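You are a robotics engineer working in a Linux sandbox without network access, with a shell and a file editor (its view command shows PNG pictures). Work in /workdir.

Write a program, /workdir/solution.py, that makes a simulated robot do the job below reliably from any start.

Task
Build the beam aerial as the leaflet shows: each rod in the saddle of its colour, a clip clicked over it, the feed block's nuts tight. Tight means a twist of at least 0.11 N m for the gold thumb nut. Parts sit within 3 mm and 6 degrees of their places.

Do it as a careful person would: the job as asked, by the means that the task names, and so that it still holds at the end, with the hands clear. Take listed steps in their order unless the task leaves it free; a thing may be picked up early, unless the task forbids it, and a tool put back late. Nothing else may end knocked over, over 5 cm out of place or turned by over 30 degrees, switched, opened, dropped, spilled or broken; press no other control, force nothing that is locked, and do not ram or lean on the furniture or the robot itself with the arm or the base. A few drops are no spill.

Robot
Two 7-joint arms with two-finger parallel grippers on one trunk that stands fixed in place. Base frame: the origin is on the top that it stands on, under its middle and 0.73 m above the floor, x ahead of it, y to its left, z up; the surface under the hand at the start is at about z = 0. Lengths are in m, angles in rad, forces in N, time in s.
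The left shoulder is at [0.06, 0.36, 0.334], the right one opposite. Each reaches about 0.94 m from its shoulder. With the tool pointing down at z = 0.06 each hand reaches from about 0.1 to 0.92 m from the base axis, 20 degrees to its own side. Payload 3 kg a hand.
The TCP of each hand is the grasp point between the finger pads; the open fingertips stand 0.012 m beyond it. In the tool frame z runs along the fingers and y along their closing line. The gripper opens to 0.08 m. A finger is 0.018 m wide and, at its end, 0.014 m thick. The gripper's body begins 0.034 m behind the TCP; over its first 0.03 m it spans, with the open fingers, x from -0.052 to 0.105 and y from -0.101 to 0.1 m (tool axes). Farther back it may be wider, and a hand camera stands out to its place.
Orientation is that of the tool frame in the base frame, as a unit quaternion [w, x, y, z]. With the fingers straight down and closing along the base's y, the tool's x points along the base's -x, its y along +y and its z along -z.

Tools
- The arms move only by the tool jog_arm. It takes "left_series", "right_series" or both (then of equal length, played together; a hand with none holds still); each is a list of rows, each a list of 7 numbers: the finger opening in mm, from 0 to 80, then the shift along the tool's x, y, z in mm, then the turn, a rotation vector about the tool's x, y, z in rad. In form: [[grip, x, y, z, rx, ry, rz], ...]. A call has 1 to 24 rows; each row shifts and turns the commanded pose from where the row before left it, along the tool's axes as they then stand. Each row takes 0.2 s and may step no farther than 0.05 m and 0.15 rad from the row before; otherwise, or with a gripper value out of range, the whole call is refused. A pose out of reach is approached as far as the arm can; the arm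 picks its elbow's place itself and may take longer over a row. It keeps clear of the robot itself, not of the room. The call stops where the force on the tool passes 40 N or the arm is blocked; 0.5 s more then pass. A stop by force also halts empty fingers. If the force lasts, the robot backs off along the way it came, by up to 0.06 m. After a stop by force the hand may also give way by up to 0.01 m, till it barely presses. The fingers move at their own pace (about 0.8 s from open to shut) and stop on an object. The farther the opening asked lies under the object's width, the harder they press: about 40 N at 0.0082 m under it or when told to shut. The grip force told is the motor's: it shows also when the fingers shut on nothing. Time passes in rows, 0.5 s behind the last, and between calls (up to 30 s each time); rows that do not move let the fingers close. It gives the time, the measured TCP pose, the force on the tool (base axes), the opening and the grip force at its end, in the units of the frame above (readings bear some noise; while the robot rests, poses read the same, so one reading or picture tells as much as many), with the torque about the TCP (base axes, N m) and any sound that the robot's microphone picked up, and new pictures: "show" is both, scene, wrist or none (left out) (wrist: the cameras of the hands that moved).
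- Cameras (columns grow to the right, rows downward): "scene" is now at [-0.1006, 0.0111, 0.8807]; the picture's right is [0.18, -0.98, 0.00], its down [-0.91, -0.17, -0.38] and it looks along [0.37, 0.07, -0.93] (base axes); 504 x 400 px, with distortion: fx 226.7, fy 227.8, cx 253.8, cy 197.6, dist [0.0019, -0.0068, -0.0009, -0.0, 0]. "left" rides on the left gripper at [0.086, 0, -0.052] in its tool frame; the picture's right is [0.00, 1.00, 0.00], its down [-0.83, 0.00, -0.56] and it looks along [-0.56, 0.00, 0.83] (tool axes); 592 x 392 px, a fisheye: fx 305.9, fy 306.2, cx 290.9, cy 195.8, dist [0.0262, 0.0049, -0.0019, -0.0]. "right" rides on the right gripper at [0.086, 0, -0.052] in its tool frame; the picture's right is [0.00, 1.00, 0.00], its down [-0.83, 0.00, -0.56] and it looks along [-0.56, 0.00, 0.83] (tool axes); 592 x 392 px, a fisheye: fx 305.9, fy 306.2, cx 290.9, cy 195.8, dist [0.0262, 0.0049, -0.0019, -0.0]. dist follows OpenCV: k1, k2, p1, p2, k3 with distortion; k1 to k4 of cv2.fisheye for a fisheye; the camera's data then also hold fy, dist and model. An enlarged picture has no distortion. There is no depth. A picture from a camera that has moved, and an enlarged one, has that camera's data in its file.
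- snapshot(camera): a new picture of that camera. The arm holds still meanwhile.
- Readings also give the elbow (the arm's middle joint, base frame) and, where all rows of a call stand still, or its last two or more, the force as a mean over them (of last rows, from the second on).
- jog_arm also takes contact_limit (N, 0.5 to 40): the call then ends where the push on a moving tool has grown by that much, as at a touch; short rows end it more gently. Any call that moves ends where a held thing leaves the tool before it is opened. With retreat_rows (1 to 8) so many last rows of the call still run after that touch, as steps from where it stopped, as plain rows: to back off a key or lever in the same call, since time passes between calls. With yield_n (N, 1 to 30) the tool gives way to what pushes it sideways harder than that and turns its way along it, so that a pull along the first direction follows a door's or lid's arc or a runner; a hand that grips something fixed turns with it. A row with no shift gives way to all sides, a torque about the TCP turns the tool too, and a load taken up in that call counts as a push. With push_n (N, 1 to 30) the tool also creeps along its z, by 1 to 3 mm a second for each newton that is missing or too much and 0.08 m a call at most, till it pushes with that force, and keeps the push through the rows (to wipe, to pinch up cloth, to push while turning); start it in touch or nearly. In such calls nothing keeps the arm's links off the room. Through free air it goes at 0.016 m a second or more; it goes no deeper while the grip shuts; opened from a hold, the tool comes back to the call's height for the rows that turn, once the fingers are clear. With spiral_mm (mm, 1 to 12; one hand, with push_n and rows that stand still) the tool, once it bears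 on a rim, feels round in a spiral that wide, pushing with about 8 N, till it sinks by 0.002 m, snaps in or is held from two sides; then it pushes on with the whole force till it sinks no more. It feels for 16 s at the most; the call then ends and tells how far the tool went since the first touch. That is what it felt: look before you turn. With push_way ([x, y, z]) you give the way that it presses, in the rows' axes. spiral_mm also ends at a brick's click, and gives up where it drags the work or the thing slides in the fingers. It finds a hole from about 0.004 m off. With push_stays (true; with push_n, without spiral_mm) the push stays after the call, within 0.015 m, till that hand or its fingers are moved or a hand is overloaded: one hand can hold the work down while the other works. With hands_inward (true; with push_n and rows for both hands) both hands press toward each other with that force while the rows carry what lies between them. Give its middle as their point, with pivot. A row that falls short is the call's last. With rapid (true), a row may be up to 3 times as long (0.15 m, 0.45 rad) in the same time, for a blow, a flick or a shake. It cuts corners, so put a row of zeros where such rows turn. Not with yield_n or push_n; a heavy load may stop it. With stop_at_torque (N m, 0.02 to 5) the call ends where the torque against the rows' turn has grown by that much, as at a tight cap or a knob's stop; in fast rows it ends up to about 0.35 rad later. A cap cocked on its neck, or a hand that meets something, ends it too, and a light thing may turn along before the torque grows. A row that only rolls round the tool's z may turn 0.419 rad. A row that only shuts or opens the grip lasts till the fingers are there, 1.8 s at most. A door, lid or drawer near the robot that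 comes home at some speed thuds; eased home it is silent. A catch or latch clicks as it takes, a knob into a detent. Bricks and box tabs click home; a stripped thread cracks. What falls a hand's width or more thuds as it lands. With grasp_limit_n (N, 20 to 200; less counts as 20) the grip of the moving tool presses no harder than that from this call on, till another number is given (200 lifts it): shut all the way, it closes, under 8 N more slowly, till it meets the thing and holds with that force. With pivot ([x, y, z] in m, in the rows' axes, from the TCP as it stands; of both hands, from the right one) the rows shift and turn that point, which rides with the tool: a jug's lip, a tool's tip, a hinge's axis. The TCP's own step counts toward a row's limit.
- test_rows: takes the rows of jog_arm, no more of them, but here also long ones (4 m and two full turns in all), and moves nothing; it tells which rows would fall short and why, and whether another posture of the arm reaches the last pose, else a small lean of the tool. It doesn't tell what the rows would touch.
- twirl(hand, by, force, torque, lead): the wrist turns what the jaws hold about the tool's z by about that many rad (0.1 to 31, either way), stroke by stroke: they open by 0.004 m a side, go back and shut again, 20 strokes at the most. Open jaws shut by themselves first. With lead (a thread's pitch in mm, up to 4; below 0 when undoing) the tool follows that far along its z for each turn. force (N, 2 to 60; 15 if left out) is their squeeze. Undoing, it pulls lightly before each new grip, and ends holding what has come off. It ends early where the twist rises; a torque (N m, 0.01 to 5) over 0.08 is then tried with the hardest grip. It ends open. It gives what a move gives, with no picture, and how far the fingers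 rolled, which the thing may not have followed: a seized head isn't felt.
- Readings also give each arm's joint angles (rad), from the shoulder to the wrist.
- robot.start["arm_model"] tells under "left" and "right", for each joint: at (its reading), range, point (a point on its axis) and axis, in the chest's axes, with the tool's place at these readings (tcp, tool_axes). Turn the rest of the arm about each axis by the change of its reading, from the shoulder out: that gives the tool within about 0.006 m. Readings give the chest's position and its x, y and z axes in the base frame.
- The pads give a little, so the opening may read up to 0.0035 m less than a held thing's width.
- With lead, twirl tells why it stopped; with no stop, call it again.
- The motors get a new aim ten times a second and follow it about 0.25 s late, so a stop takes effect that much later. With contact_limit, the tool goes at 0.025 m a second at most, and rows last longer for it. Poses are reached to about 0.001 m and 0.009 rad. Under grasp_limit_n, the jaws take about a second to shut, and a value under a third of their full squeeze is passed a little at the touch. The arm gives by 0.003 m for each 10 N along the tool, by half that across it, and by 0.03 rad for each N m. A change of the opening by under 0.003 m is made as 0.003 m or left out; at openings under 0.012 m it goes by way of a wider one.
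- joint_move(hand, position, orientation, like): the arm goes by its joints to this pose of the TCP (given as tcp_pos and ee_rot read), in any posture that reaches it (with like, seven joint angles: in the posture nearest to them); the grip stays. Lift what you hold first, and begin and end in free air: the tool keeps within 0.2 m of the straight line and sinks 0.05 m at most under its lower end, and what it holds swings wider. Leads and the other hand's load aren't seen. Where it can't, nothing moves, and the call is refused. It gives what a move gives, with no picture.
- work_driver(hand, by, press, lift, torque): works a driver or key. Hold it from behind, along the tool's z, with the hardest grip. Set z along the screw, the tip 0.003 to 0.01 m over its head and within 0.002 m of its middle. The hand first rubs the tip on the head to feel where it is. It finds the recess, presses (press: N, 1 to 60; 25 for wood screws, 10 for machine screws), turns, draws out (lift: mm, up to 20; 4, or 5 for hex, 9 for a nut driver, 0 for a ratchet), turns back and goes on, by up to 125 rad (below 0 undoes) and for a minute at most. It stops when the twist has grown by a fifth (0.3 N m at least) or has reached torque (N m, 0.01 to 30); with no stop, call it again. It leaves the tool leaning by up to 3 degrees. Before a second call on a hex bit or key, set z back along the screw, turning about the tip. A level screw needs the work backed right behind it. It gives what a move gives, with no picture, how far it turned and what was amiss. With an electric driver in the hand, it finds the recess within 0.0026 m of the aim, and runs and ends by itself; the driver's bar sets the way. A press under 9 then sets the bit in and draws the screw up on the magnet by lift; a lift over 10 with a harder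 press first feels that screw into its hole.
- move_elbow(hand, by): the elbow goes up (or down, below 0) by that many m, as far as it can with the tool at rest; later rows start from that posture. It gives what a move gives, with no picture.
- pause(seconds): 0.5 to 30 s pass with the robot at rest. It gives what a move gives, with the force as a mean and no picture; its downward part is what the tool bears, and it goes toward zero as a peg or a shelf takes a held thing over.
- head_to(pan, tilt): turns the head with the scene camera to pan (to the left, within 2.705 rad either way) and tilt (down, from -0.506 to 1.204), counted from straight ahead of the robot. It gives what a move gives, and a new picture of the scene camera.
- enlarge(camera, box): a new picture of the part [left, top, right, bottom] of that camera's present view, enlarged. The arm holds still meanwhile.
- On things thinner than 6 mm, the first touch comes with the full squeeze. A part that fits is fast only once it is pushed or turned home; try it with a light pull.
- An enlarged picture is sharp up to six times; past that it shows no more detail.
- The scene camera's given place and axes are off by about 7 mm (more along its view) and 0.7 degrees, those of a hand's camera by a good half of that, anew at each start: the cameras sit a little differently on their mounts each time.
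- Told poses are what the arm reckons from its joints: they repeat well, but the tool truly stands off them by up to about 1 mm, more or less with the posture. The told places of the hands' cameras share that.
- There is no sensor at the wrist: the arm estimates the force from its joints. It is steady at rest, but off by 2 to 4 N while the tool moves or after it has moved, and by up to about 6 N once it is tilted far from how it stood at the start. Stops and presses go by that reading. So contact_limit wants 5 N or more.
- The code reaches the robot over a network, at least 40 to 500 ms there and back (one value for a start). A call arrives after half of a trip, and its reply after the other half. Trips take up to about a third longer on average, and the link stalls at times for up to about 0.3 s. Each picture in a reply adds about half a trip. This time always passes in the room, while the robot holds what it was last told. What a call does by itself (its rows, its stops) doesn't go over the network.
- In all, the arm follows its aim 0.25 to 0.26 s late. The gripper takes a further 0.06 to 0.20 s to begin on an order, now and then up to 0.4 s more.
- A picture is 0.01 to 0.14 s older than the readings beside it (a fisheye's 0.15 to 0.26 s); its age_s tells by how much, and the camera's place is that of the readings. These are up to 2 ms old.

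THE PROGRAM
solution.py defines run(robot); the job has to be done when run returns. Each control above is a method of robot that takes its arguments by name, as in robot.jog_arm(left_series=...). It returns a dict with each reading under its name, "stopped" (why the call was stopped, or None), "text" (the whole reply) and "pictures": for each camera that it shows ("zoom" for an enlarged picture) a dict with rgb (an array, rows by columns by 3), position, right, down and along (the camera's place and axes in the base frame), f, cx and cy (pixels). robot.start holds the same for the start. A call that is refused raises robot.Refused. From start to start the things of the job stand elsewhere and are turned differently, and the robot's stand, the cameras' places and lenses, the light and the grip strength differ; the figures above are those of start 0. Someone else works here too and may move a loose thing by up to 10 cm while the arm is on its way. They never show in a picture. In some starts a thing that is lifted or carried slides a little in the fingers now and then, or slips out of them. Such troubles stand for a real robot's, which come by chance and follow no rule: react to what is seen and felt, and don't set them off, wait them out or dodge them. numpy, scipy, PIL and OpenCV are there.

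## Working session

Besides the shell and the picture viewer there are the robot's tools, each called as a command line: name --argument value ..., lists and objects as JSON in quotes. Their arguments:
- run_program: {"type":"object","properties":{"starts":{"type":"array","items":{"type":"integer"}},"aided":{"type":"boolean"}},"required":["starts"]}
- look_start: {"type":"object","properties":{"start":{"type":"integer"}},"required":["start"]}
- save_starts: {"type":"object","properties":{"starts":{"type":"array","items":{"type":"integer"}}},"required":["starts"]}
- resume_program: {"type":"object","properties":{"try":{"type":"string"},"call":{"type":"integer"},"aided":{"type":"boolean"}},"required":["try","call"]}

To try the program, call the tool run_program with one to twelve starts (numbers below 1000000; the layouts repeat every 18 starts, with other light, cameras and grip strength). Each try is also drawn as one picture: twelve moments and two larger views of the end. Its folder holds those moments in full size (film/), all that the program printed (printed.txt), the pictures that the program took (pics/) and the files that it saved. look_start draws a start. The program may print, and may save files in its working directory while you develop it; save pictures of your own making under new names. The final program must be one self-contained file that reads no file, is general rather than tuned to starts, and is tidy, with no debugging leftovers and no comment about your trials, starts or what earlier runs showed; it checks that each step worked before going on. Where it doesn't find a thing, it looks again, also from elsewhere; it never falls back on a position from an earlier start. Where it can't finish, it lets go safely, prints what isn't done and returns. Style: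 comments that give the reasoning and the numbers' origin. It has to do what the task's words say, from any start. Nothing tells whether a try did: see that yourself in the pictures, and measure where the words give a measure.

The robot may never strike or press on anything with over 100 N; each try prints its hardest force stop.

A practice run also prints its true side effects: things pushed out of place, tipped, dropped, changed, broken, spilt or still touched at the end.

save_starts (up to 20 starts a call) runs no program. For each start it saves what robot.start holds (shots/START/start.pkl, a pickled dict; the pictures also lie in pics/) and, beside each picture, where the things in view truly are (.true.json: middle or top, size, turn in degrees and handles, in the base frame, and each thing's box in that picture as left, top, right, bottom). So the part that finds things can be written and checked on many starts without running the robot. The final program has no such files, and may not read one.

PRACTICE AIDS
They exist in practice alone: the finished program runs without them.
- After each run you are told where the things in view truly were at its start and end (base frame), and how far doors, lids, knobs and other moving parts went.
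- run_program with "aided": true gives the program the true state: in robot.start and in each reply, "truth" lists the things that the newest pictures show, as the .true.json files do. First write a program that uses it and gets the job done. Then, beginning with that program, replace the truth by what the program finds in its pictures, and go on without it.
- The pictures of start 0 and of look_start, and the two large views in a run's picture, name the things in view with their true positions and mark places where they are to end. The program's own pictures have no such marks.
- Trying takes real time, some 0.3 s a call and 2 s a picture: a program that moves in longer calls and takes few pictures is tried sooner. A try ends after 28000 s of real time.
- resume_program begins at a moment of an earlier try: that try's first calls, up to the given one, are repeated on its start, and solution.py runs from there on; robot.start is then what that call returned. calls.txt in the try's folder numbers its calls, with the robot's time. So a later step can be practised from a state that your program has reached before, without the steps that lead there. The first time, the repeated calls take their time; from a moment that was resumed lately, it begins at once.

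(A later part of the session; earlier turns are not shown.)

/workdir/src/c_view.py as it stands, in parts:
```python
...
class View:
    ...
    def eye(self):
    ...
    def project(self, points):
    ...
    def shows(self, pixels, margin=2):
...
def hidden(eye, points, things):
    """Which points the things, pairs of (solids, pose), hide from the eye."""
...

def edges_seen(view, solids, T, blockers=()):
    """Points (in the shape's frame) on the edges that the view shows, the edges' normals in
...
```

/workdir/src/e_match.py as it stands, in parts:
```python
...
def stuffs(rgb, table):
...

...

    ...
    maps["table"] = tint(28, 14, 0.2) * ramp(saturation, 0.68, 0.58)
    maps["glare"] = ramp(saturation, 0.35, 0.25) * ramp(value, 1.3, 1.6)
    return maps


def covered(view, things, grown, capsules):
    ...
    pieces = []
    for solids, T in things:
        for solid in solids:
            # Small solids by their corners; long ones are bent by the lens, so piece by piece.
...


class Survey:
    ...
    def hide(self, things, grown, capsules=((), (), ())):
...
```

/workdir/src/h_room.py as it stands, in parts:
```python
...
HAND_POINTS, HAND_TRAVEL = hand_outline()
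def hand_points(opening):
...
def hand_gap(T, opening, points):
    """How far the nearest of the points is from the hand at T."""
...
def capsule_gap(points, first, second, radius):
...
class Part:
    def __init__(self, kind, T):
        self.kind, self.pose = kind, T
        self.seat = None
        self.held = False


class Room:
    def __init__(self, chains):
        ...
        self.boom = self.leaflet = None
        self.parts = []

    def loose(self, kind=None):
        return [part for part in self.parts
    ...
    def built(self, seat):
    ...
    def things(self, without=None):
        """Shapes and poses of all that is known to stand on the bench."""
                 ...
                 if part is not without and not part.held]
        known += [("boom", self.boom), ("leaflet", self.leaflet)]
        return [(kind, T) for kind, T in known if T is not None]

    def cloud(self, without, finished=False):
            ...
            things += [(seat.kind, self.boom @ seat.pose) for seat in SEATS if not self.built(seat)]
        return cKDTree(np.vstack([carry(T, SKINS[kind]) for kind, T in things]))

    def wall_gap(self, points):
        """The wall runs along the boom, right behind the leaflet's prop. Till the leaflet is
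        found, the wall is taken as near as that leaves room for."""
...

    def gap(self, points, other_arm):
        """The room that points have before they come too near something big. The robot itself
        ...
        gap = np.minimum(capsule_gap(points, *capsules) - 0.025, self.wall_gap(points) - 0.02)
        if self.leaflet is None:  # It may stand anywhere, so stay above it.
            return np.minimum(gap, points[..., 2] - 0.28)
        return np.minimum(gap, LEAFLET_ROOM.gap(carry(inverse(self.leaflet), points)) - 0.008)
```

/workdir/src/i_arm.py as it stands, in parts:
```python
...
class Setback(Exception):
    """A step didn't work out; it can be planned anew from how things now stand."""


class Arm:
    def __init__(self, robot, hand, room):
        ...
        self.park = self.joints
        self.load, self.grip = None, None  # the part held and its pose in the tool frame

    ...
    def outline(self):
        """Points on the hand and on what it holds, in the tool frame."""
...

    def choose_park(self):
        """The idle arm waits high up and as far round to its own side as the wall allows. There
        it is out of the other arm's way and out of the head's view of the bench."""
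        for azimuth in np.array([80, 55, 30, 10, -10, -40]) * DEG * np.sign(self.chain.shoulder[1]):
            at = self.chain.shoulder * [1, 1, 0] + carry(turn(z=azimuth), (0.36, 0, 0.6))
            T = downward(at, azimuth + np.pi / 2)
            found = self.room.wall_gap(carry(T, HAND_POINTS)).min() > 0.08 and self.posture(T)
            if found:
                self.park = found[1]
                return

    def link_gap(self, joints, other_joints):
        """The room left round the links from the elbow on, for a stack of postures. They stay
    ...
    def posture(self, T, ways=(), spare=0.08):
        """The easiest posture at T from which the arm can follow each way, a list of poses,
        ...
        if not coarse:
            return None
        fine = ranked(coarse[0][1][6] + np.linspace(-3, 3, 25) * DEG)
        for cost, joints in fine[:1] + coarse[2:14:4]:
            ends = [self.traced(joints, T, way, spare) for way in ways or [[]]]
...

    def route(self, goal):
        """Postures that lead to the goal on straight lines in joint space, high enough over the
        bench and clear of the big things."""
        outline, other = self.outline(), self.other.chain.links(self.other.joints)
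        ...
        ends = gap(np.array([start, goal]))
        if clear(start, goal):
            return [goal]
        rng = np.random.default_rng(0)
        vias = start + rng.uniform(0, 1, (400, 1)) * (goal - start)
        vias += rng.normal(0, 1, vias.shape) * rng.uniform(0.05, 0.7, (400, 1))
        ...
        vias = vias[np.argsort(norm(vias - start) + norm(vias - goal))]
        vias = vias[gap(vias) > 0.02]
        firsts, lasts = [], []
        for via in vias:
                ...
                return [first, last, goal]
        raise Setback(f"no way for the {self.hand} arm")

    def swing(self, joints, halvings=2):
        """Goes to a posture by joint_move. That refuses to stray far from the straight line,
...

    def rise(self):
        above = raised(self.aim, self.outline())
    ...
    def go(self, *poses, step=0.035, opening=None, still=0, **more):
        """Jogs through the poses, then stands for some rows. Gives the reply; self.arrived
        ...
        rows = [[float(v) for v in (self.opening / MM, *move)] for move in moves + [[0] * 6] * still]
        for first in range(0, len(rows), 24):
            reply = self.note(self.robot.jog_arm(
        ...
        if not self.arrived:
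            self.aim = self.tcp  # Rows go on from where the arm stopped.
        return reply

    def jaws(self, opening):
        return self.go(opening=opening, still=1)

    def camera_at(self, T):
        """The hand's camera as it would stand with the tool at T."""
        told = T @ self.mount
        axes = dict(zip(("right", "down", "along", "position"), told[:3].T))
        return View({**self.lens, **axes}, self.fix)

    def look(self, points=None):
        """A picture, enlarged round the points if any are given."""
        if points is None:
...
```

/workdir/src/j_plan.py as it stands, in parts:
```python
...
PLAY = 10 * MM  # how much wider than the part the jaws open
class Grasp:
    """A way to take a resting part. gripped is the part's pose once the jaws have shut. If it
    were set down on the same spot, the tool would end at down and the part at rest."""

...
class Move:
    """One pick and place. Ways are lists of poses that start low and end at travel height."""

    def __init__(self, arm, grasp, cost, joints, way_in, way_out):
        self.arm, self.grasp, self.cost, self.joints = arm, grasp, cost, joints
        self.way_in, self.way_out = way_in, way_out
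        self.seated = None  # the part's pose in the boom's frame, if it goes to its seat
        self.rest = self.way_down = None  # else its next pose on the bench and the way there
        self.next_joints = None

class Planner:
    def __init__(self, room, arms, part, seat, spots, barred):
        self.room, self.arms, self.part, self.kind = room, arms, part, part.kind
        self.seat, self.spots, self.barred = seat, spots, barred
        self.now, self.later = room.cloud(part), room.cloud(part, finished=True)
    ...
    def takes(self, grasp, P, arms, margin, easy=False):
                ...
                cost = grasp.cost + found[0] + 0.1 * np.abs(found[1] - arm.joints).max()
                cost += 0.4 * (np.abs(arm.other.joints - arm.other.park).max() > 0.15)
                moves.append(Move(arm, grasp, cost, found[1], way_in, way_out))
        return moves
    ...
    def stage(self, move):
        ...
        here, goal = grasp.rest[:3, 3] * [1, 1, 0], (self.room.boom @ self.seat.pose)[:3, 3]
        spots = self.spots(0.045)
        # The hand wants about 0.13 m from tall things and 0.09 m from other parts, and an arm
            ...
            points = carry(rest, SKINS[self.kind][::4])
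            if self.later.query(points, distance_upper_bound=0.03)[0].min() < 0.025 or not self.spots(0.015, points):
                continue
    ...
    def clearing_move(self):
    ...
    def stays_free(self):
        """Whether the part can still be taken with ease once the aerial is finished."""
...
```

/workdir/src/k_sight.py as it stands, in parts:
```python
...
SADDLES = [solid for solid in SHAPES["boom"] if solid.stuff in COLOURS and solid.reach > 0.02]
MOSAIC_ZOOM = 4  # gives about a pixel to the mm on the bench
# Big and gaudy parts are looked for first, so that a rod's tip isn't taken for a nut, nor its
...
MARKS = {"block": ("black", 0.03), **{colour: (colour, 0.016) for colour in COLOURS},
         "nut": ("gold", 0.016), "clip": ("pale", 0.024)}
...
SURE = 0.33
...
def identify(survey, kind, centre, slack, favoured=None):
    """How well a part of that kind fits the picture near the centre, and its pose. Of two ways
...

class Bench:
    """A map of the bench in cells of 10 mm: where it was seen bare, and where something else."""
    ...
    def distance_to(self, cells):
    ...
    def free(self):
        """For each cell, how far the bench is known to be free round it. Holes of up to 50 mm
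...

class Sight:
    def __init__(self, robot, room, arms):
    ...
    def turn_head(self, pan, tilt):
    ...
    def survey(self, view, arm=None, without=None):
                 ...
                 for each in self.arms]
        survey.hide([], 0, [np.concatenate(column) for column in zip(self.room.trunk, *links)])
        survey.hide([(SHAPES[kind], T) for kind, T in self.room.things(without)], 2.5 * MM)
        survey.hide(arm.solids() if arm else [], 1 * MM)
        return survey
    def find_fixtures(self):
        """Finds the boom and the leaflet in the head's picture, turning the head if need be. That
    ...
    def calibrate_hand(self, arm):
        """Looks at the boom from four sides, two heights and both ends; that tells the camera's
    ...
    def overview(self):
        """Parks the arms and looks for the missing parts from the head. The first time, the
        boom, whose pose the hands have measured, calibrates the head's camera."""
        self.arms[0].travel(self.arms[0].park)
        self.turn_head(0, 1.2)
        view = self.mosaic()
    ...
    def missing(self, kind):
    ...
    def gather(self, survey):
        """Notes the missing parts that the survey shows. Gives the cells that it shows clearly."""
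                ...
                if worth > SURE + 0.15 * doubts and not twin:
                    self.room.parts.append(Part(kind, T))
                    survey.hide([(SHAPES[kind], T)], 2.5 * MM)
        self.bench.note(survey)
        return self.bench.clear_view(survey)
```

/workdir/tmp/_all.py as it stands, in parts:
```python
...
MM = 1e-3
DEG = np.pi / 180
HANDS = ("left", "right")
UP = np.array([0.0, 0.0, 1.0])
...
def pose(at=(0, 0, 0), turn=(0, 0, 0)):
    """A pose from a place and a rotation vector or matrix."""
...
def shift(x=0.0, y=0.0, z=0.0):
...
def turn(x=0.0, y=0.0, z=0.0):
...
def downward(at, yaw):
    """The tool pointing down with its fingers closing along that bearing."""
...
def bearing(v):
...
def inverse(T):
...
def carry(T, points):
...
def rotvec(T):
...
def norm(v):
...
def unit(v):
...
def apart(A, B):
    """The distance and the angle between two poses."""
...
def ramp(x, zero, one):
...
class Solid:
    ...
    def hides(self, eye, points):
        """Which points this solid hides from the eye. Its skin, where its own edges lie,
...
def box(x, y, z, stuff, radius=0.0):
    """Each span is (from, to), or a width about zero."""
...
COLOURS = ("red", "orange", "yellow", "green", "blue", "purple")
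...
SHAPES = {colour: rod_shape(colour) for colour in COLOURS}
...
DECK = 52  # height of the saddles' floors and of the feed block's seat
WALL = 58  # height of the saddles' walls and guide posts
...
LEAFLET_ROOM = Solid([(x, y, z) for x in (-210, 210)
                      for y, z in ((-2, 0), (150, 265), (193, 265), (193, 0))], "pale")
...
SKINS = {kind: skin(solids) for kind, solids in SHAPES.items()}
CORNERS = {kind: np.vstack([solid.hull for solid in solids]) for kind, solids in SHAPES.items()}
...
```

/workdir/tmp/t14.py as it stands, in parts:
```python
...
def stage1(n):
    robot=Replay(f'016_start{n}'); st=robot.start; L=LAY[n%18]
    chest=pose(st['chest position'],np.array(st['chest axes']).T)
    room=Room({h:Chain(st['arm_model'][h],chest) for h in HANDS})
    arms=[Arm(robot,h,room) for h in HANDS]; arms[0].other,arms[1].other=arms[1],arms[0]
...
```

View /workdir/tmp/a.png

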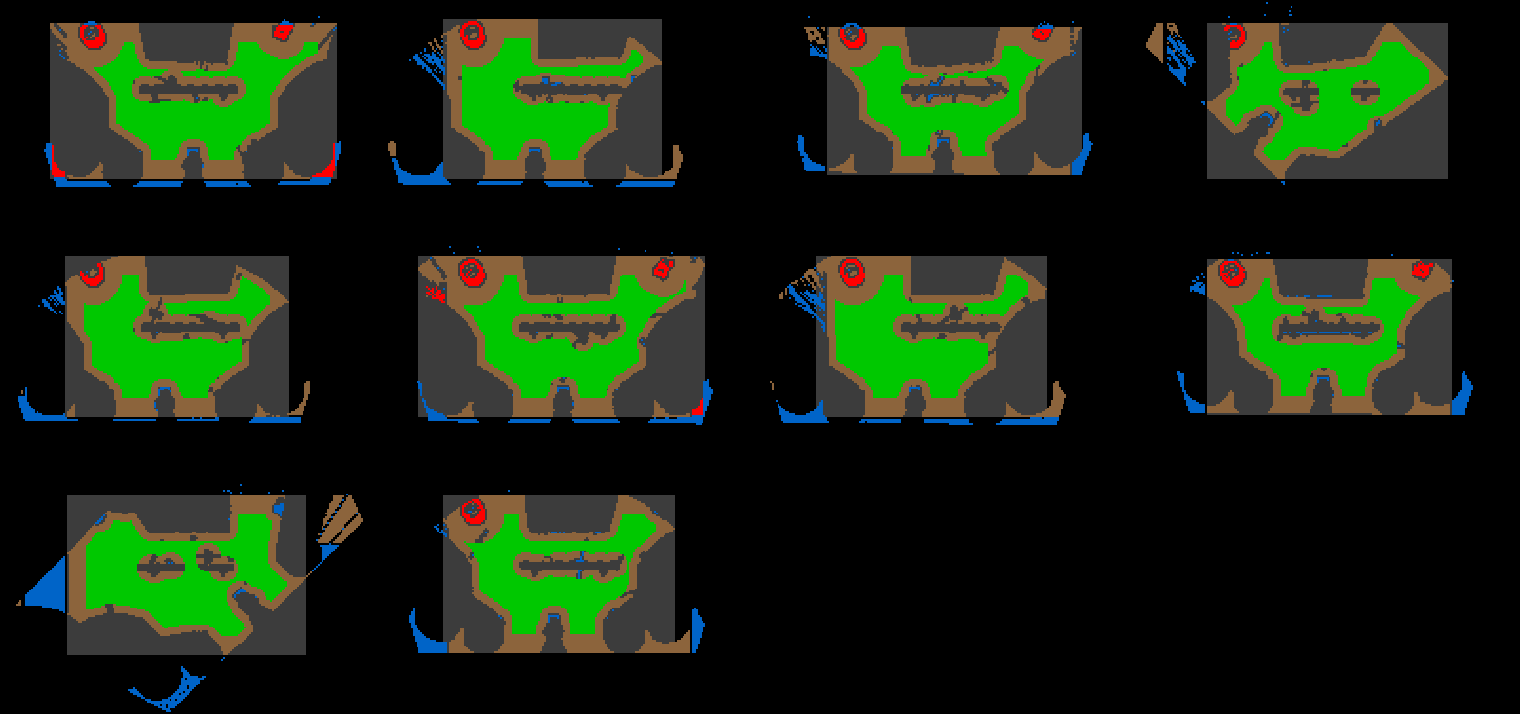

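```bash
cd /workdir; export OMP_NUM_THREADS=1 OPENBLAS_NUM_THREADS=1; python3 - <<'EOF'
p='src/c_view.py'; s=open(p).read()
old=s[s.index('    for solids, T in things:\n        back'):s.index('def edges_seen')]
new='''    rays = unit(points - eye)
    for solids, T in things:
        middles = carry(T, [solid.middle for solid in solids]) - eye
        off_ray = (middles ** 2).sum(1)[:, None] - (middles @ rays.T) ** 2
        near = off_ray < np.array([solid.reach for solid in solids])[:, None] ** 2
        for k in np.nonzero(near.any(1))[0]:
            own = (np.vstack([eye, points[near[k]]]) - T[:3, 3]) @ T[:3, :3]
            out[near[k]] |= solids[k].hides(own[0], own[1:])
    return out


'''
s=s.replace(old,new); open(p,'w').write(s)

p='src/h_room.py'; s=open(p).read()
s=s.replace('''        self.seat = None
        self.held = False
''','''        self.seat = None
        self.held = False
        self.judged = False  # whether it was asked yet if the part lies in the aerial's way
''')
s=s.replace('''        self.parts = []
''','''        self.parts = []
        self.clutter = np.zeros((0, 3))  # points on things that don't belong to the job
''')
s=s.replace("np.vstack([carry(T, SKINS[kind]) for kind, T in things]))","np.vstack([self.clutter] + [carry(T, SKINS[kind]) for kind, T in things]))")
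old=s[s.index('        """The wall runs along'):s.index('    def gap(self, points, other_arm)')]
new='''        """The wall runs along the boom, right behind the leaflet's prop."""
        behind = self.boom[:3, 1] @ (self.leaflet - self.boom)[:3, 3] + 0.193
        return behind - (points - self.boom[:3, 3]) @ self.boom[:3, 1]

'''
s=s.replace(old,new)
s=s.replace('''        if self.leaflet is None:  # It may stand anywhere, so stay above it.
            return np.minimum(gap, points[..., 2] - 0.28)
''','')
s=s.replace('''        known += [("boom", self.boom), ("leaflet", self.leaflet)]
        return [(kind, T) for kind, T in known if T is not None]
''','''        return known + [("boom", self.boom), ("leaflet", self.leaflet)]

    def solids(self, without=None):
        return [(SHAPES[kind], T) for kind, T in self.things(without)]
''')
open(p,'w').write(s)

p='src/i_arm.py'; s=open(p).read()
old=s[s.index('    def choose_park'):s.index('    def link_gap')]
new='''    def choose_park(self):
        """The idle arm waits high up and as far round to its own side as the wall allows. There
        it is out of the other arm's way and out of the head's view of the bench."""
        for azimuth in np.arange(80, -61, -10) * DEG * np.sign(self.chain.shoulder[1]):
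            at = self.chain.shoulder * [1, 1, 0] + carry(turn(z=azimuth), (0.4, 0, 0.72))
            T = downward(at, azimuth + np.pi / 2)
            found = self.room.wall_gap(carry(T, HAND_POINTS)).min() > 0.06 and self.posture(T)
            if found:
                self.park = found[1]
                return

'''
s=s.replace(old,new)
s=s.replace("    def route(self, goal):","    def route(self, goal, seed=0):")
s=s.replace('''        if clear(start, goal):
            return [goal]
        rng = np.random.default_rng(0)
''','''        if not seed and clear(start, goal):
            return [goal]
        rng = np.random.default_rng(seed)
''')
s=s.replace('''        vias = vias[gap(vias) > 0.02]
''','''        tilts = self.chain.forward(np.vstack([start, goal, vias]))[0][:, 2, 2]
        vias = vias[tilts[2:] < tilts[:2].max() + 0.25]  # The hand keeps pointing down.
        vias = vias[gap(vias) > 0.02]
''')
old=s[s.index('    def swing(self'):s.index('    def rise(self')]
new='''    def swing(self, joints, halvings=1):
        """Goes to a posture by joint_move and tells whether that was allowed. It refuses to stray
        far from the straight line, so a long way may take two calls."""
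        T = self.chain.forward(joints)[0]
        try:
            reply = self.note(self.robot.joint_move(
                hand=self.hand, position=T[:3, 3].tolist(), like=joints.tolist(),
                orientation=np.roll(Rotation.from_matrix(T[:3, :3]).as_quat(), 1).tolist()))
        except self.robot.Refused:
            halfway = (self.joints + joints) / 2
            return halvings > 0 and all(self.swing(q, halvings - 1) for q in (halfway, joints))
        self.arrived = not reply["stopped"] and apart(self.tcp, T)[0] < 0.005
        self.aim = T if self.arrived else self.tcp
        self.check_load()
        if not self.arrived:
            raise Setback(f"the {self.hand} arm was stopped: {reply['stopped']}")
        return True

    def travel(self, joints):
        """Parks the other arm and goes to the posture."""
        self.other.move_to(self.other.park)
        self.move_to(joints)

    def stands_at(self, joints):
        """Joints 1 and 3 can make up for each other, so it is the links that count."""
        here, there = (self.chain.forward(q) for q in (self.joints, joints))
        return np.abs(here[0] - there[0]).max() < 0.012 and norm(here[1] - there[1]).max() < 0.02

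    def move_to(self, joints):
        if self.stands_at(joints):
            return
        self.rise()
        for seed in range(5):
            route = self.route(joints, seed)
            if route and all(self.swing(via) for via in route):
                return
        raise Setback(f"no way for the {self.hand} arm")

    def check_load(self):
        """The thinnest hold, on a rod's shaft, is 6 mm wide."""
        if self.load and self.width < 2 * MM:
            self.room.parts.remove(self.load)
            self.load = None
            raise Setback("the part slipped out of the fingers")

'''
s=s.replace(old,new)
s=s.replace('''        raise Setback(f"no way for the {self.hand} arm")

    def swing''','''        return None

    def swing''')
s=s.replace('''        bench and clear of the big things."""''','''        bench and clear of the big things, or None."""''')
s=s.replace('''            self.aim = self.tcp  # Rows go on from where the arm stopped.
        return reply
''','''            self.aim = self.tcp  # Rows go on from where the arm stopped.
        self.check_load()
        return reply

    def press(self, force, **more):
        """Pushes along the tool's z and eases off again. Gives the reply to the push, and the
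        tool's pose under it."""
        reply, pressed = self.go(still=8, push_n=force, **more), self.tcp
        # The arm gives by 0.3 mm to the N, so its aim has gone that much deeper than the tool.
        self.aim = self.tcp @ shift(z=0.3 * MM * force)
        self.go(self.tcp @ shift(z=0.5 * MM), step=3 * MM)
        self.aim = self.tcp
        return reply, pressed
''')
s=s.replace('''        self.load, self.grip = None, None''','''        self.arrived = True
        self.load, self.grip = None, None''')
s=s.replace('''        for first in range(0, len(rows), 24):''','''        for first in range(0, len(rows), 24):  # A call takes 24 rows at the most.''')
open(p,'w').write(s)

p='src/j_plan.py'; s=open(p).read()
s=s.replace('''    def __init__(self, arm, grasp, cost, joints, way_in, way_out):
        self.arm, self.grasp, self.cost, self.joints = arm, grasp, cost, joints
        self.way_in, self.way_out = way_in, way_out
        self.seated = None  # the part's pose in the boom's frame, if it goes to its seat
        self.rest = self.way_down = None  # else its next pose on the bench and the way there
''','''    def __init__(self, part, arm, grasp, cost, joints, way_in, way_out):
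        self.part, self.arm, self.grasp, self.cost, self.joints = part, arm, grasp, cost, joints
        self.way_in, self.way_out = way_in, way_out
        self.seated = None  # the part's pose in the boom's frame, if it goes to its seat
        self.rest = self.way_down = self.way_off = None  # else its next pose on the bench
''')
s=s.replace("def __init__(self, room, arms, part, seat, spots, barred):","def __init__(self, room, arms, bench, barred, part, seat):")
s=s.replace("self.seat, self.spots, self.barred = seat, spots, barred","self.seat, self.bench, self.barred = seat, bench, barred")
s=s.replace("self.spots(0.045)","self.bench.spots()").replace("not self.spots(0.015, points)","not self.bench.bears(points)")
s=s.replace('''                cost += 0.4 * (np.abs(arm.other.joints - arm.other.park).max() > 0.15)
                moves.append(Move(arm, grasp, cost, found[1], way_in, way_out))''','''                cost += 0.4 * (not arm.other.stands_at(arm.other.park)) - 0.3 * arm.is_near(way_in[-1])
                moves.append(Move(self.part, arm, grasp, cost, found[1], way_in, way_out))''')
open(p,'w').write(s)
p='src/i_arm.py'; s=open(p).read()
s=s.replace('''    def move_to(self''','''    def is_near(self, T):
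        distance, angle = apart(self.tcp, T)
        return distance < 0.025 and angle < 16 * DEG

    def move_to(self''')
open(p,'w').write(s)

p='src/k_sight.py'; s=open(p).read()
old=s[s.index('class Bench:'):s.index('class Sight:')]
new='''def distance_to(cells):
    return 0.01 * cv2.distanceTransform((~cells).astype(np.uint8), cv2.DIST_L2, 3)


class Bench:
    """A map of the bench in cells of 10 mm, with the boom in its middle."""

    def __init__(self, room):
        self.room = room
        steps = np.arange(-100, 100) * 0.01
        self.cells = carry(room.boom, np.stack(np.meshgrid(steps, steps, [0]), -1)[:, :, 0])
        self.bare, self.taken = (np.zeros(self.cells.shape[:2], bool) for _ in range(2))
        self.free = None  # how far round each cell a part can be set down

    def clear_view(self, view):
        """The cells that are near enough, and seen steeply enough, to find a part on them."""
        sight = self.cells - view.eye
        return (view.f[0] / norm(sight) > 650) & (unit(sight)[..., 2] < -0.45)

    def note(self, survey):
        """Takes in a survey from which all known things are hidden. Gives the cells it shows."""
        room, maps, view = self.room, survey.maps, survey.view
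        seen = self.clear_view(view) & (survey.at("seen", self.cells) > 0.99)
        # The bench's pale rim, widened to a cell, parts it from brown things beyond.
        size = int(0.006 * view.f[0] / view.eye[2]) * 2 + 1
        maps["bare"] = cv2.erode(np.maximum(maps["table"], 1 - maps["seen"]), np.ones((size, size)))
        maps["plain"] = maps["table"] + maps["pale"]
        self.bare |= seen & (survey.at("bare", self.cells) > 0.5) & (room.wall_gap(self.cells) > 0)
        self.taken |= seen & (survey.at("plain", self.cells) < 0.3)
        # The top is the rectangle round the broad bare stretches that hang together at the boom.
        labels = cv2.connectedComponents((distance_to(~self.bare) > 0.025).astype(np.uint8))[1]
        rows, columns = np.nonzero(np.isin(labels, labels[70:130, 70:130]) & (labels > 0))
        top = np.zeros_like(self.bare)
        top[rows.min() - 2:rows.max() + 3, columns.min() - 2:columns.max() + 3] = True
        # Strange things on it are those bigger than a part that is still to be found.
        strange = self.taken & ~self.bare & (distance_to(~top) > 0.015)
        strange[strange] = cKDTree(np.vstack([carry(T, SKINS[kind]) for kind, T in room.things()])[:, :2]
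                                   ).query(self.cells[strange][:, :2])[0] > 0.03
        _, labels, stats, _ = cv2.connectedComponentsWithStats(strange.astype(np.uint8))
        strange &= stats[labels, cv2.CC_STAT_AREA] > 20
        room.clutter = np.vstack([self.cells[strange] + z * UP for z in (0.01, 0.03, 0.05, 0.07)])
        # Holes of up to 50 mm are where known parts lay. Keep well off edges and strange things.
        known = distance_to(distance_to(self.bare) > 0.026) > 0.026
        self.free = np.minimum(distance_to(~known), distance_to(strange | ~top) - 0.07)
        return distance_to(~seen) > 0.02

    def spots(self):
        return self.cells[::3, ::3][self.free[::3, ::3] > 0.045]

    def bears(self, points):
        columns, rows = np.rint(carry(inverse(self.room.boom), points)[:, :2] / 0.01 + 100).astype(int).T
        return self.free[rows.clip(0, 199), columns.clip(0, 199)].min() > 0.015


'''
s=s.replace(old,new)
s=s.replace('''        survey.hide([], 0, [np.concatenate(column) for column in zip(self.room.trunk, *links)])
        survey.hide([(SHAPES[kind], T) for kind, T in self.room.things(without)], 2.5 * MM)
''','''        survey.hide([], 0, [np.concatenate(column) for column in zip(*links)])
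        survey.hide([], 14 * MM, self.room.trunk)
        survey.hide(self.room.solids(without), 2.5 * MM)
''')
s=s.replace('''        self.bench.note(survey)
        return self.bench.clear_view(survey)
''','''        return self.bench.note(survey)

    def all_found(self):
        return not any(self.missing(kind) for kind in MARKS)

    def best_stand(self, odds):
        """The arm, and its posture, whose camera has most of the odds in view; and those cells."""
        room, some = self.room, odds > 0.02 * odds.max()
        some[1::2] = some[:, 1::2] = False
        cells, stands = self.bench.cells[some] + 0.008 * UP, []
        walls = [([BOOM_ROOM], room.boom), (SHAPES["leaflet"], room.leaflet)]
        for spot, yaw in itertools.product(self.bench.cells[30:135:10, 30:175:10].reshape(-1, 3), range(0, 360, 45)):
            T = downward(spot + 0.19 * UP, yaw * DEG)
            view = self.arms[0].camera_at(T)
            near = np.nonzero((norm(cells - view.eye) < 0.4) & view.shows(view.project(cells), 25))[0]
            rays = view.eye + np.linspace(0.3, 0.95, 5)[:, None, None] * (cells[near] - view.eye)
            near = near[~hidden(view.eye, cells[near], walls) & (capsule_gap(rays, *room.trunk).min(0) > 0)]
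            stands.append((odds[some][near].sum(), T, cells[near]))
        choices = []
        for gain, T, cells in sorted(stands, key=lambda stand: -stand[0]):
            if not gain or (choices and gain < 0.7 * max(choice[0] for choice in choices)):
                break
            for arm in self.arms:
                parked = arm.other.chain.links(arm.other.park)
                found = room.gap(carry(T, hand_points(0.08)), parked).min() > 0.02 and arm.posture(T, spare=0.15)
                if found and found[0] < 1.5:
                    choices.append((gain * (0.75 if arm.stands_at(arm.park) else 1), arm, found[1], cells))
        return max(choices, key=lambda choice: choice[0])[1:] if choices else None

    def comb(self, odds, views, found):
        """Looks with the hands' cameras where the odds of a find are best, till found()."""
        odds = odds * (self.room.wall_gap(self.bench.cells) > 0) * (capsule_gap(self.bench.cells, *self.room.trunk) > 0)
        odds *= LEAFLET_ROOM.gap(carry(inverse(self.room.leaflet), self.bench.cells + MM * UP)) > 0
        odds *= self.bench.cells[..., 0] > -0.06  # The robot stands at the bench's front edge.
        for _ in range(views):
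            stand = None if found() else self.best_stand(odds)
            if stand is None:
                return
            arm, joints, cells = stand
            odds[cKDTree(cells).query(self.bench.cells, distance_upper_bound=0.03)[0] < 1] *= 0.3
            try:
                arm.travel(joints)
            except Setback:
                continue
            odds[self.gather(self.survey(arm.look(), arm))] *= 0.05

    def search(self, found, near=None):
        """Looks for missing parts till found(): first near a place, if one is given; then from the
        head; then with the hands, above all where the head doesn't see."""
        if near is not None:
            self.comb(np.exp(-0.5 * (norm((self.bench.cells - near)[..., :2]) / 0.08) ** 2), 2, found)
        if not found():
            seen = self.overview()
            odds = np.exp(-0.5 * (norm(self.bench.cells - self.room.boom[:3, 3]) / 0.25) ** 2)
            self.comb(odds * np.where(seen, 0.03, 1), 14, found)

    def examine(self, arm, part):
        """Measures a loose part from close by. One that isn't there is struck off the list."""
        corners = carry(part.pose, CORNERS[part.kind])
        view = arm.look(np.vstack([corners + 0.018 * way for way in np.r_[np.eye(3)[:2], -np.eye(3)[:2]]]))
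        survey = self.survey(view, arm, part)
        if resting(part.kind, part.pose)[2, 3] < part.pose[2, 3] - 0.02:  # It lies on the aerial.
            T, worth = fit(view, SHAPES[part.kind], part.pose, [4 * MM] * 3 + [8 * DEG] * 3, blockers=survey.blockers)
            worth *= 0.6
        else:
            worth, T = identify(survey, part.kind, part.pose[:3, 3], 0.014, part.pose)
        print("examine", part.kind, arm.hand, round(worth, 2), T is not None and ((T - part.pose)[:3, 3] / MM, T[2, :3]))
        if worth > 0.8 * SURE:
            part.pose = T
            return
        self.room.parts.remove(part)
        self.phantoms.append((part.kind, part.pose[:3, 3]))
        self.gather(self.survey(arm.look(), arm))
        raise Setback(f"the {part.kind} part isn't where it was seen")
''')
s=s.replace('''MOSAIC_ZOOM = 4''','''BOOM_ROOM = box((-258, 232), 30, (30, WALL), "pale")
MOSAIC_ZOOM = 4''')
s=s.replace('''                    self.room.parts.append(Part(kind, T))
''','''                    print("found", kind, round(worth, 2), T[:3, 3], T[2, :3].round())
                    self.room.parts.append(Part(kind, T))
''')
s=s.replace('''        self.arms[0].travel(self.arms[0].park)
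''','''        for arm in self.arms:
            arm.move_to(arm.park)
''')
open(p,'w').write(s)
p='src/e_match.py'; s=open(p).read()
s=s.replace('''    maps["glare"] = ramp(saturation, 0.35, 0.25) * ramp(value, 1.3, 1.6)
''','')
open(p,'w').write(s)
EOF
cat > src/m_job.py <<'EOF'


# ----------------------------------------------------------------------------------------
# The job.
# ----------------------------------------------------------------------------------------

TOUCH = 6  # N; the force reading wanders by up to 4 N while the tool moves
# How high a part is held over its seat for a look: 8 mm or more over the studs or walls.
LOOK_LIFT = {"block": 0.034, "nut": 0.022, "clip": 0.024, **dict.fromkeys(COLOURS, 0.02)}
# How far over its seat a part comes to rest by itself: a nut on the thread, a clip on its catches.
FIRST_TOUCH = {"block": 0.0, "nut": 5.3 * MM, "clip": 1 * MM, **dict.fromkeys(COLOURS, 0.0)}
PITCH = 0.8  # mm; the studs are M5
TWIST = 0.16  # N m; the 0.11 asked for, and a margin for the wrist's estimate


def pose_error(kind, A, B):
    """The distance and angle between two poses of a part; a nut's turn doesn't count."""
    distance, angle = apart(A, B)
    return distance, np.arccos(min(1.0, A[:3, 2] @ B[:3, 2])) if kind == "nut" else angle


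class Job:
    def __init__(self, robot):
        self.robot = robot
        chest = pose(robot.start["chest position"], np.array(robot.start["chest axes"]).T)
        self.room = Room({hand: Chain(robot.start["arm_model"][hand], chest) for hand in HANDS})
        self.arms = [Arm(robot, hand, self.room) for hand in HANDS]
        self.arms[0].other, self.arms[1].other = self.arms[::-1]
        self.sight = Sight(robot, self.room, self.arms)
        self.failures = []  # the arm and the tool's pose, wherever one didn't get through
        self.last_place = None  # where a part that goes missing was last

    def prepare(self):
        """Gets the arms out of the way, calibrates the cameras and finds the parts."""
        self.sight.find_fixtures()
        for arm in self.arms:
            arm.choose_park()
        self.park()
        self.sight.turn_head(0, 1.2)
        self.sight.find_fixtures()
        for arm in self.arms:
            self.sight.calibrate_hand(arm)
        self.room.boom = between(self.arms[0].boom, self.arms[1].boom, 1, 1)[0]
        self.room.boom[:3, 3] = (self.arms[0].boom + self.arms[1].boom)[:3, 3] / 2
        self.sight.overview_and_comb = None
        self.sight.search(self.sight.all_found)

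    def park(self):
        """The arm that is farther out to its side goes first, to make way for the other."""
        for arm in sorted(self.arms, key=lambda arm: -arm.tcp[1, 3] * arm.chain.shoulder[1]):
            arm.move_to(arm.park)

    # Choosing the next move.

    def barred(self, arm, T):
        gaps = [apart(T, tried) for other, tried in self.failures if other is arm]
        return sum(distance < 0.012 and angle < 10 * DEG for distance, angle in gaps) >= 2

    def planner(self, part, seat=None):
        seat = seat or next(seat for seat in SEATS if seat.kind == part.kind and not self.room.built(seat))
        return Planner(self.room, self.arms, self.sight.bench, self.barred, part, seat)

    def move_towards(self, seat, parts):
        """The move that gets one of the parts farthest on its way to the seat."""
        goal = self.room.boom @ seat.pose
        parts = sorted(parts, key=lambda part: (-round(part.pose[2, 2]), norm((part.pose - goal)[:3, 3])))
        planners = [self.planner(part, seat) for part in parts]
        ways = Planner.fitting_move, Planner.tipping_move, Planner.clearing_move
        return next(filter(None, (way(planner) for way, planner in itertools.product(ways, planners))), None)

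    def advance(self, seat):
        """Makes one move for the seat's sake."""
        room = self.room
        if not room.loose(seat.kind):
            self.sight.search(lambda: room.loose(seat.kind), self.last_place)
            if not room.loose(seat.kind):
                raise Setback("the part isn't to be found", 4)
        # Parts that the growing aerial would shut in are moved out while that is still easy.
        for part in room.loose():
            if not part.judged and part.kind != seat.kind:
                move = not self.planner(part).stays_free() and self.planner(part).clearing_move()
                if move:
                    return self.carry_out(move, lambda: self.planner(part).clearing_move(), seat)
                part.judged = True
        move = self.move_towards(seat, room.loose(seat.kind))
        if move:
            return self.carry_out(move, lambda: self.move_towards(seat, [move.part]), seat)
        wanted = cKDTree(np.vstack([carry(part.pose, SKINS[part.kind]) for part in room.loose(seat.kind)]))
        others = [(wanted.query(carry(part.pose, SKINS[part.kind]))[0].min(), part)
                  for part in room.loose() if part.kind != seat.kind]
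        for distance, part in sorted(others, key=lambda pair: pair[0]):
            move = distance < 0.12 and self.planner(part).clearing_move()
            if move:
                return self.carry_out(move, lambda: self.planner(part).clearing_move(), seat)
        raise Setback("neither hand can get at the part", 4)

    # Carrying a move out.

    def carry_out(self, move, replan, seat):
        """Looks at the part from above it, plans anew from that, and moves it."""
        part = move.part
        self.last_place = part.pose[:3, 3]
        for looks in range(4):
            arm = move.arm
            print("MOVE", part.kind, arm.hand, "seat" if move.seated is not None else move.rest[:3, 3], round(move.cost, 2), part.pose[:3, 3], move.grasp.tool[:3, 2])
            try:
                if looks and arm.is_near(move.way_in[-1]) and np.abs(arm.joints - move.joints).max() < 0.6:
                    break
                arm.travel(move.joints)
            except Setback:
                self.failures += [(arm, move.grasp.tool)] * 2
                raise
            if looks < 3:
                self.sight.examine(arm, part)
                move = replan()
                if not move:
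                    raise Setback("seen from close by, the part lies too awkwardly")
        self.pick(move)
        over_origin = arm.joints
        try:
            arm.travel(move.next_joints)
            if move.seated is None:
                self.set_down(arm, move.way_down, move.way_off, move.rest, move.grasp.opening)
            else:
                self.build_in(arm, seat, move.seated)
        except Setback:
            self.last_place = arm.tcp[:3, 3]
            if arm.load:
                self.failures.append((arm, move.way_down[0] if move.seated is None else
                                      self.room.boom @ move.seated @ inverse(move.grasp.grip)))
                arm.travel(over_origin)
                self.set_down(arm, move.way_out, move.way_in, move.grasp.gripped, move.grasp.opening)
            raise

    def descend(self, arm, way, beyond=0.0):
        """Goes down a way: briskly while the hand is 12 mm clear of everything, and then
        feeling for a touch. Gives the distance by which it fell short."""
        way = [arm.aim, *way[::-1]]
        steps = [T for A, B in zip(way, way[1:]) for T in between(A, B, 0.012, 0.1)]
        cloud = self.room.cloud(arm.load)

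        def clear(T):
            points = carry(T, arm.outline())
            return points[:, 2].min() > 0.014 and cloud.query(points)[0].min() > 0.012 and hand_gap(
                T, max(arm.width, arm.opening), cloud.data[cloud.query_ball_point(T[:3, 3], 0.17)]) > 0.012

        brisk = len(list(itertools.takewhile(clear, steps[:-1])))
        if brisk:
            arm.go(*steps[:brisk - 1][1::2], steps[brisk - 1])
        if arm.arrived:
            arm.go(*steps[brisk:-1], shift(z=-beyond) @ steps[-1], step=0.012, contact_limit=TOUCH + 2 * (not beyond))
        return norm((arm.tcp - steps[-1])[:3, 3])

    def withdraw(self, arm, way):
        """Goes up a way from wherever the tool is on it."""
        arm.go(*[T for T in way[1:-1] if T[2, 3] > arm.tcp[2, 3]], way[-1], step=0.02)

    def pick(self, move):
        arm, part, grasp = move.arm, move.part, move.grasp
        arm.jaws(grasp.opening)
        if self.descend(arm, move.way_in) > 3 * MM:
            self.failures.append((arm, grasp.tool))
            self.withdraw(arm, move.way_in)
            raise Setback("the hand didn't get down to the part")
        arm.jaws(0)
        # The pads give by up to 3.5 mm. Any hold will do just to move the part.
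        exact = move.seated is not None or grasp.down is not grasp.tool
        print("grasp", part.kind, arm.width, grasp.width, (arm.tcp - grasp.tool)[:3, 3] / MM)
        if arm.width < 2 * MM or (exact and not -3.5 * MM < arm.width - grasp.width < 1.5 * MM):
            self.failures.append((arm, grasp.tool))
            arm.jaws(min(0.08, max(grasp.opening, arm.width + 4 * MM)))
            self.withdraw(arm, move.way_in)
            raise Setback("the jaws didn't shut on the part as they should")
        arm.load, part.held, arm.grip = part, True, inverse(arm.tcp) @ grasp.gripped
        arm.grip[1, 3] = grasp.grip[1, 3]  # The jaws centre the part.
        low, out, high = move.way_out
        if np.abs(out - low).max() > 1e-6:
            arm.go(low, out, step=0.01, contact_limit=TOUCH + 4)
            if not arm.arrived:
                self.failures += [(arm, grasp.tool)] * 2
                self.release(arm, arm.tcp @ arm.grip, grasp.opening)
                arm.rise()
                raise Setback("the part caught on something")
        arm.go(high, step=0.02)

    def release(self, arm, T, opening):
        part, arm.load = arm.load, None
        part.held, part.pose = False, T
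        arm.jaws(opening)
        return part

    def set_down(self, arm, way_down, way_off, rest, opening):
        """Lets go only once the bench is felt: 3 mm beyond it, the arm presses with 10 N."""
        self.descend(arm, way_down, 3 * MM)
        if arm.arrived:
            arm.go(shift(z=-5 * MM) @ arm.aim, step=3 * MM, contact_limit=TOUCH)
        print("set down", (arm.tcp - way_down[0])[:3, 3] / MM)
        if arm.arrived:
            raise Setback("there is no bench under the part")
        self.release(arm, rest, opening).judged = True
        self.withdraw(arm, way_off)

    # Building a part in.

    def look_at_seat(self, arm, seat, *poses):
        """An enlarged picture of the seat and of its part at these poses, and the boom's pose
        in it. Errors of the camera and the arm then cancel between the boom and the part."""
        corners = CORNERS[seat.kind].clip(-0.045, 0.045)
        deck = carry(arm.boom @ seat.pose, [(x, y, -0.012) for x in (-0.03, 0.03) for y in (-0.02, 0.02)])
        view = arm.look(np.vstack([deck] + [carry(T, 1.15 * corners) for T in poses]))
        blockers = self.room.solids()[:-2] + arm.solids() + [(SHAPES[seat.kind], poses[0])]
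        here = shift(seat.pose[0, 3], 0, DECK * MM)  # Turns are about the seat.
        shape = BOOM_ABOUT[seat]
        T, share = fit(view, shape, arm.boom @ here, [2.5 * MM, 2.5 * MM, 0.8 * MM, 0, 0, 0.6 * DEG], blockers=blockers)
        print("  boom", round(share, 2), (T - arm.boom @ here)[:3, 3] / MM, rotvec(inverse(arm.boom) @ T)[2] / DEG)
        return view, T @ inverse(here) if share > 0.35 else arm.boom

    def measure_grip(self, arm, view):
        """Finds the held part in the picture. It may have slid or turned between the pads."""
        kind, axes, blockers = arm.load.kind, arm.tcp[:3, :3], arm.solids()
        near = [2.5 * MM, 1.5 * MM, 1.5 * MM, 1 * DEG, 3 * DEG, 1 * DEG * (kind != "nut")]
        T, share = fit(view, SHAPES[kind], arm.tcp @ arm.grip, near, axes, blockers)
        slid = arm.tcp @ arm.grip
        for spread in ([10 * MM, 1.5 * MM, 8 * MM, 0, 20 * DEG, 0], near):
            slid, slid_share = fit(view, SHAPES[kind], slid, spread, axes, blockers)
        print("  grip", round(share, 2), (inverse(arm.tcp) @ T - arm.grip)[:3, 3] / MM, rotvec(inverse(arm.tcp) @ T @ inverse(arm.grip)) / DEG, "| slid", round(slid_share, 2), (inverse(arm.tcp) @ slid - arm.grip)[:3, 3] / MM, rotvec(inverse(arm.tcp) @ slid @ inverse(arm.grip)) / DEG)
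        if slid_share > share + 0.05:
            T, share = slid, slid_share
        arm.grip = inverse(arm.tcp) @ T
        if share < 0.45 or apart(arm.grip, pose(arm.grip[:3, 3], arm.grip[:3, :3]))[1] > 1 or abs(arm.grip[2, 2]) < np.cos(14 * DEG):
            raise Setback("the part sits badly in the fingers")

    def in_place(self, arm, view, part, boom):
        """Checks in the picture that a built part sits well within the 3 mm and 6 degrees that are
        allowed. If it doesn't, it counts as loose again, or as missing."""
        kind, should = part.kind, boom @ inverse(self.room.boom) @ part.pose
        blockers = self.room.solids(part) + arm.solids()
        blockers += [(SHAPES[arm.load.kind], arm.tcp @ arm.grip)] if arm.load else []
        fits = [fit(view, SHAPES[kind], should, np.array([MM] * 3 + [2 * DEG, 2 * DEG, 2 * DEG * (kind != "nut")]) * size,
                    blockers=blockers) for size in (1.5, 7)]
        T, share = fits[fits[1][1] > fits[0][1] + 0.08]
        distance, angle = pose_error(kind, T, should)
        print("  in place", kind, [round(f[1], 2) for f in fits], (inverse(should) @ T)[:3, 3] / MM, round(angle / DEG, 1))
        if share > 0.4 and distance < 2.3 * MM and angle < 4.5 * DEG:
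            return
        seat, part.seat, part.pose = part.seat, None, T
        if share <= 0.4:
            self.room.parts.remove(part)
        raise Setback(f"the {seat.name} isn't in its place")

    def align(self, arm, seat, seated):
        """Holds the part over its seat and corrects that by sight. Gives the tool's pose with the
        part home."""
        goal = arm.boom @ seated @ inverse(arm.grip)
        for _ in range(4):
            arm.go(shift(z=LOOK_LIFT[seat.kind]) @ goal, step=0.012, contact_limit=TOUCH + 2)
            view, boom = self.look_at_seat(arm, seat, arm.tcp @ arm.grip)
            self.measure_grip(arm, view)
            if seat.kind == "clip":
                self.in_place(arm, view, self.room.built(seat.needs), boom)
            before, goal = goal, boom @ seated @ inverse(arm.grip)
            distance, angle = apart(before, goal)
            if distance < 2.5 * MM and angle < 2.5 * DEG:
                return goal
        raise Setback("the part doesn't keep still in the fingers")

    def lower_into_seat(self, arm, seat, seated):
        """Lowers the part till it bears on its seat; if it lands on a rim, feels round for the way in."""
        for attempt in range(2):
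            goal = self.align(arm, seat, seated)
            # The tool stands a little off its aim, and keeps doing so on the way down.
            aim = pose((arm.aim - arm.tcp)[:3, 3]) @ goal
            touch = FIRST_TOUCH[seat.kind]
            arm.go(shift(z=LOOK_LIFT[seat.kind] - 2 * MM) @ aim, shift(z=touch - 4 * MM) @ aim,
                   step=3 * MM, contact_limit=TOUCH)
            height = (arm.tcp - goal)[2, 3] - touch
            print("  lowered", seat.kind, round(height / MM, 1), (arm.tcp - goal)[:2, 3] / MM)
            if height > 2 * MM and attempt:
                height = (arm.press(10, spiral_mm=3)[1] - goal)[2, 3] - touch
                print("  spiral", round(height / MM, 1))
            if height < 2 * MM:
                return goal
            arm.go(shift(z=LOOK_LIFT[seat.kind] - height - touch) @ arm.aim, step=0.01)
        raise Setback("the part doesn't go into its seat")

    def click(self, arm):
        """Push fits take up to 30 N."""
        for force in (22, 30):
            if "snap" in arm.press(force)[0]["text"]:
                return
        raise Setback("the clip doesn't click")

    def tighten(self, arm):
        """The thread is 5.3 mm long, which is 42 rad. Tells whether the twist was reached."""
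        for _ in range(5):
            reply = arm.note(self.robot.twirl(hand=arm.hand, by=15, force=25, torque=TWIST, lead=PITCH))
            arm.aim = arm.tcp
            if "torque asked for" in reply["text"]:
                return True
        return False

    def build_in(self, arm, seat, seated):
        opening, fast = arm.width + PLAY, True
        self.lower_into_seat(arm, seat, seated)
        if seat.kind == "clip":
            self.click(arm)
        if seat.kind == "nut":
            part, arm.load = arm.load, None
            fast = self.tighten(arm)
            arm.load = part
        part = self.release(arm, self.room.boom @ seated, opening)
        part.seat = seat
        arm.go(shift(z=0.045) @ arm.aim, step=0.015)
        view, boom = self.look_at_seat(arm, seat, arm.boom @ seated)
        self.in_place(arm, view, part, boom)
        if not fast:
            part.seat = None
            raise Setback("the nut doesn't get tight")
        print("BUILT", seat.name)

    def let_go(self, arm):
        """As a last resort, sets down what the hand holds on whatever is under it."""
        arm.go(shift(z=-arm.tcp[2, 3]) @ arm.aim, step=0.012, contact_limit=TOUCH)
        self.last_place = arm.tcp[:3, 3]
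        self.room.parts.remove(self.release(arm, arm.tcp @ arm.grip, min(0.08, arm.width + PLAY)))
        arm.rise()

    def build(self):
        """Works through the leaflet. A step that keeps failing is left for a second round."""
        for _ in range(2):
            self.failures.clear()
            trouble = dict.fromkeys(SEATS, 0.0)
            while True:
                seat = next((seat for seat in SEATS if not self.room.built(seat) and trouble[seat] < 8
                             and (seat.needs is None or self.room.built(seat.needs))), None)
                if seat is None:
                    break
                trouble[seat] += 0.25  # so that no step can go on for ever
                try:
                    self.advance(seat)
                except Setback as setback:
                    print(f"{seat.name}: {setback.args[0]}")
                    trouble[seat] += setback.weight
                    for arm in self.arms:
                        if arm.load:
                            self.let_go(arm)


def run(robot):
    job = Job(robot)
    try:
        job.prepare()
        job.build()
        job.park()
    except Setback as setback:
        print(f"Stopped: {setback.args[0]}")
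    undone = [seat.name for seat in SEATS if not job.room.built(seat)]
    print("Not done: " + ", ".join(undone) if undone else "The aerial is built.")
EOF
python3 - <<'EOF'
p='/workdir/src/i_arm.py'; s=open(p).read()
s=s.replace('''    """A step didn't work out; it can be planned anew from how things now stand."""
''','''    """A step didn't work out; it can be planned anew from how things now stand. The weight
    tells how much that counts towards giving the step up."""

    def __init__(self, what, weight=1):
        super().__init__(what)
        self.weight = weight
''')
open(p,'w').write(s)
p='/workdir/src/m_job.py'; s=open(p).read()
s=s.replace('''        self.sight.overview_and_comb = None
''','')
s=s.replace('''        self.room.boom = between(self.arms[0].boom, self.arms[1].boom, 1, 1)[0]
        self.room.boom[:3, 3] = (self.arms[0].boom + self.arms[1].boom)[:3, 3] / 2
''','''        mean = (self.arms[0].boom + self.arms[1].boom) / 2
        self.room.boom = pose(mean[:3, 3] * [1, 1, 0], bearing(mean[:3, 0]) * UP)
''')
s=s.replace('''        here = shift(seat.pose[0, 3], 0, DECK * MM)  # Turns are about the seat.
        shape = BOOM_ABOUT[seat]
        T, share = fit(view, shape, arm.boom @ here, [2.5 * MM, 2.5 * MM, 0.8 * MM, 0, 0, 0.6 * DEG], blockers=blockers)
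        print("  boom", round(share, 2), (T - arm.boom @ here)[:3, 3] / MM, rotvec(inverse(arm.boom) @ T)[2] / DEG)
        return view, T @ inverse(here) if share > 0.35 else arm.boom
''','''        T, share = fit(view, SHAPES["boom"], arm.boom, [2.5 * MM, 2.5 * MM, 0.8 * MM, 0, 0, 0.5 * DEG],
                       blockers=blockers)
        print("  boom", round(share, 2), ((T - arm.boom) @ seat.pose)[:3, 3] / MM, rotvec(inverse(arm.boom) @ T)[2] / DEG)
        return view, T if share > 0.35 else arm.boom
''')
s=s.replace(" or apart(arm.grip, pose(arm.grip[:3, 3], arm.grip[:3, :3]))[1] > 1","")
open(p,'w').write(s)
EOF
python3 tmp/t14.py 216 226 229 227 | grep -v ^found
```

```text
216 14.9s leaf [2. 1.] off: [] missing ['green']Traceback (most recent call last):
  File "/workdir/tmp/t14.py", line 34, in <module>
    im=np.zeros(b.bare.shape+(3,),np.uint8); im[b.top]=(60,60,60); im[b.bare]=(60,100,140); im[b.taken&~b.bare]=(200,100,0); im[b.free()>0.045]=(0,200,0); im[b.clutter()]=(0,0,255)
                                                ^^^^^
AttributeError: 'Bench' object has no attribute 'top'
```

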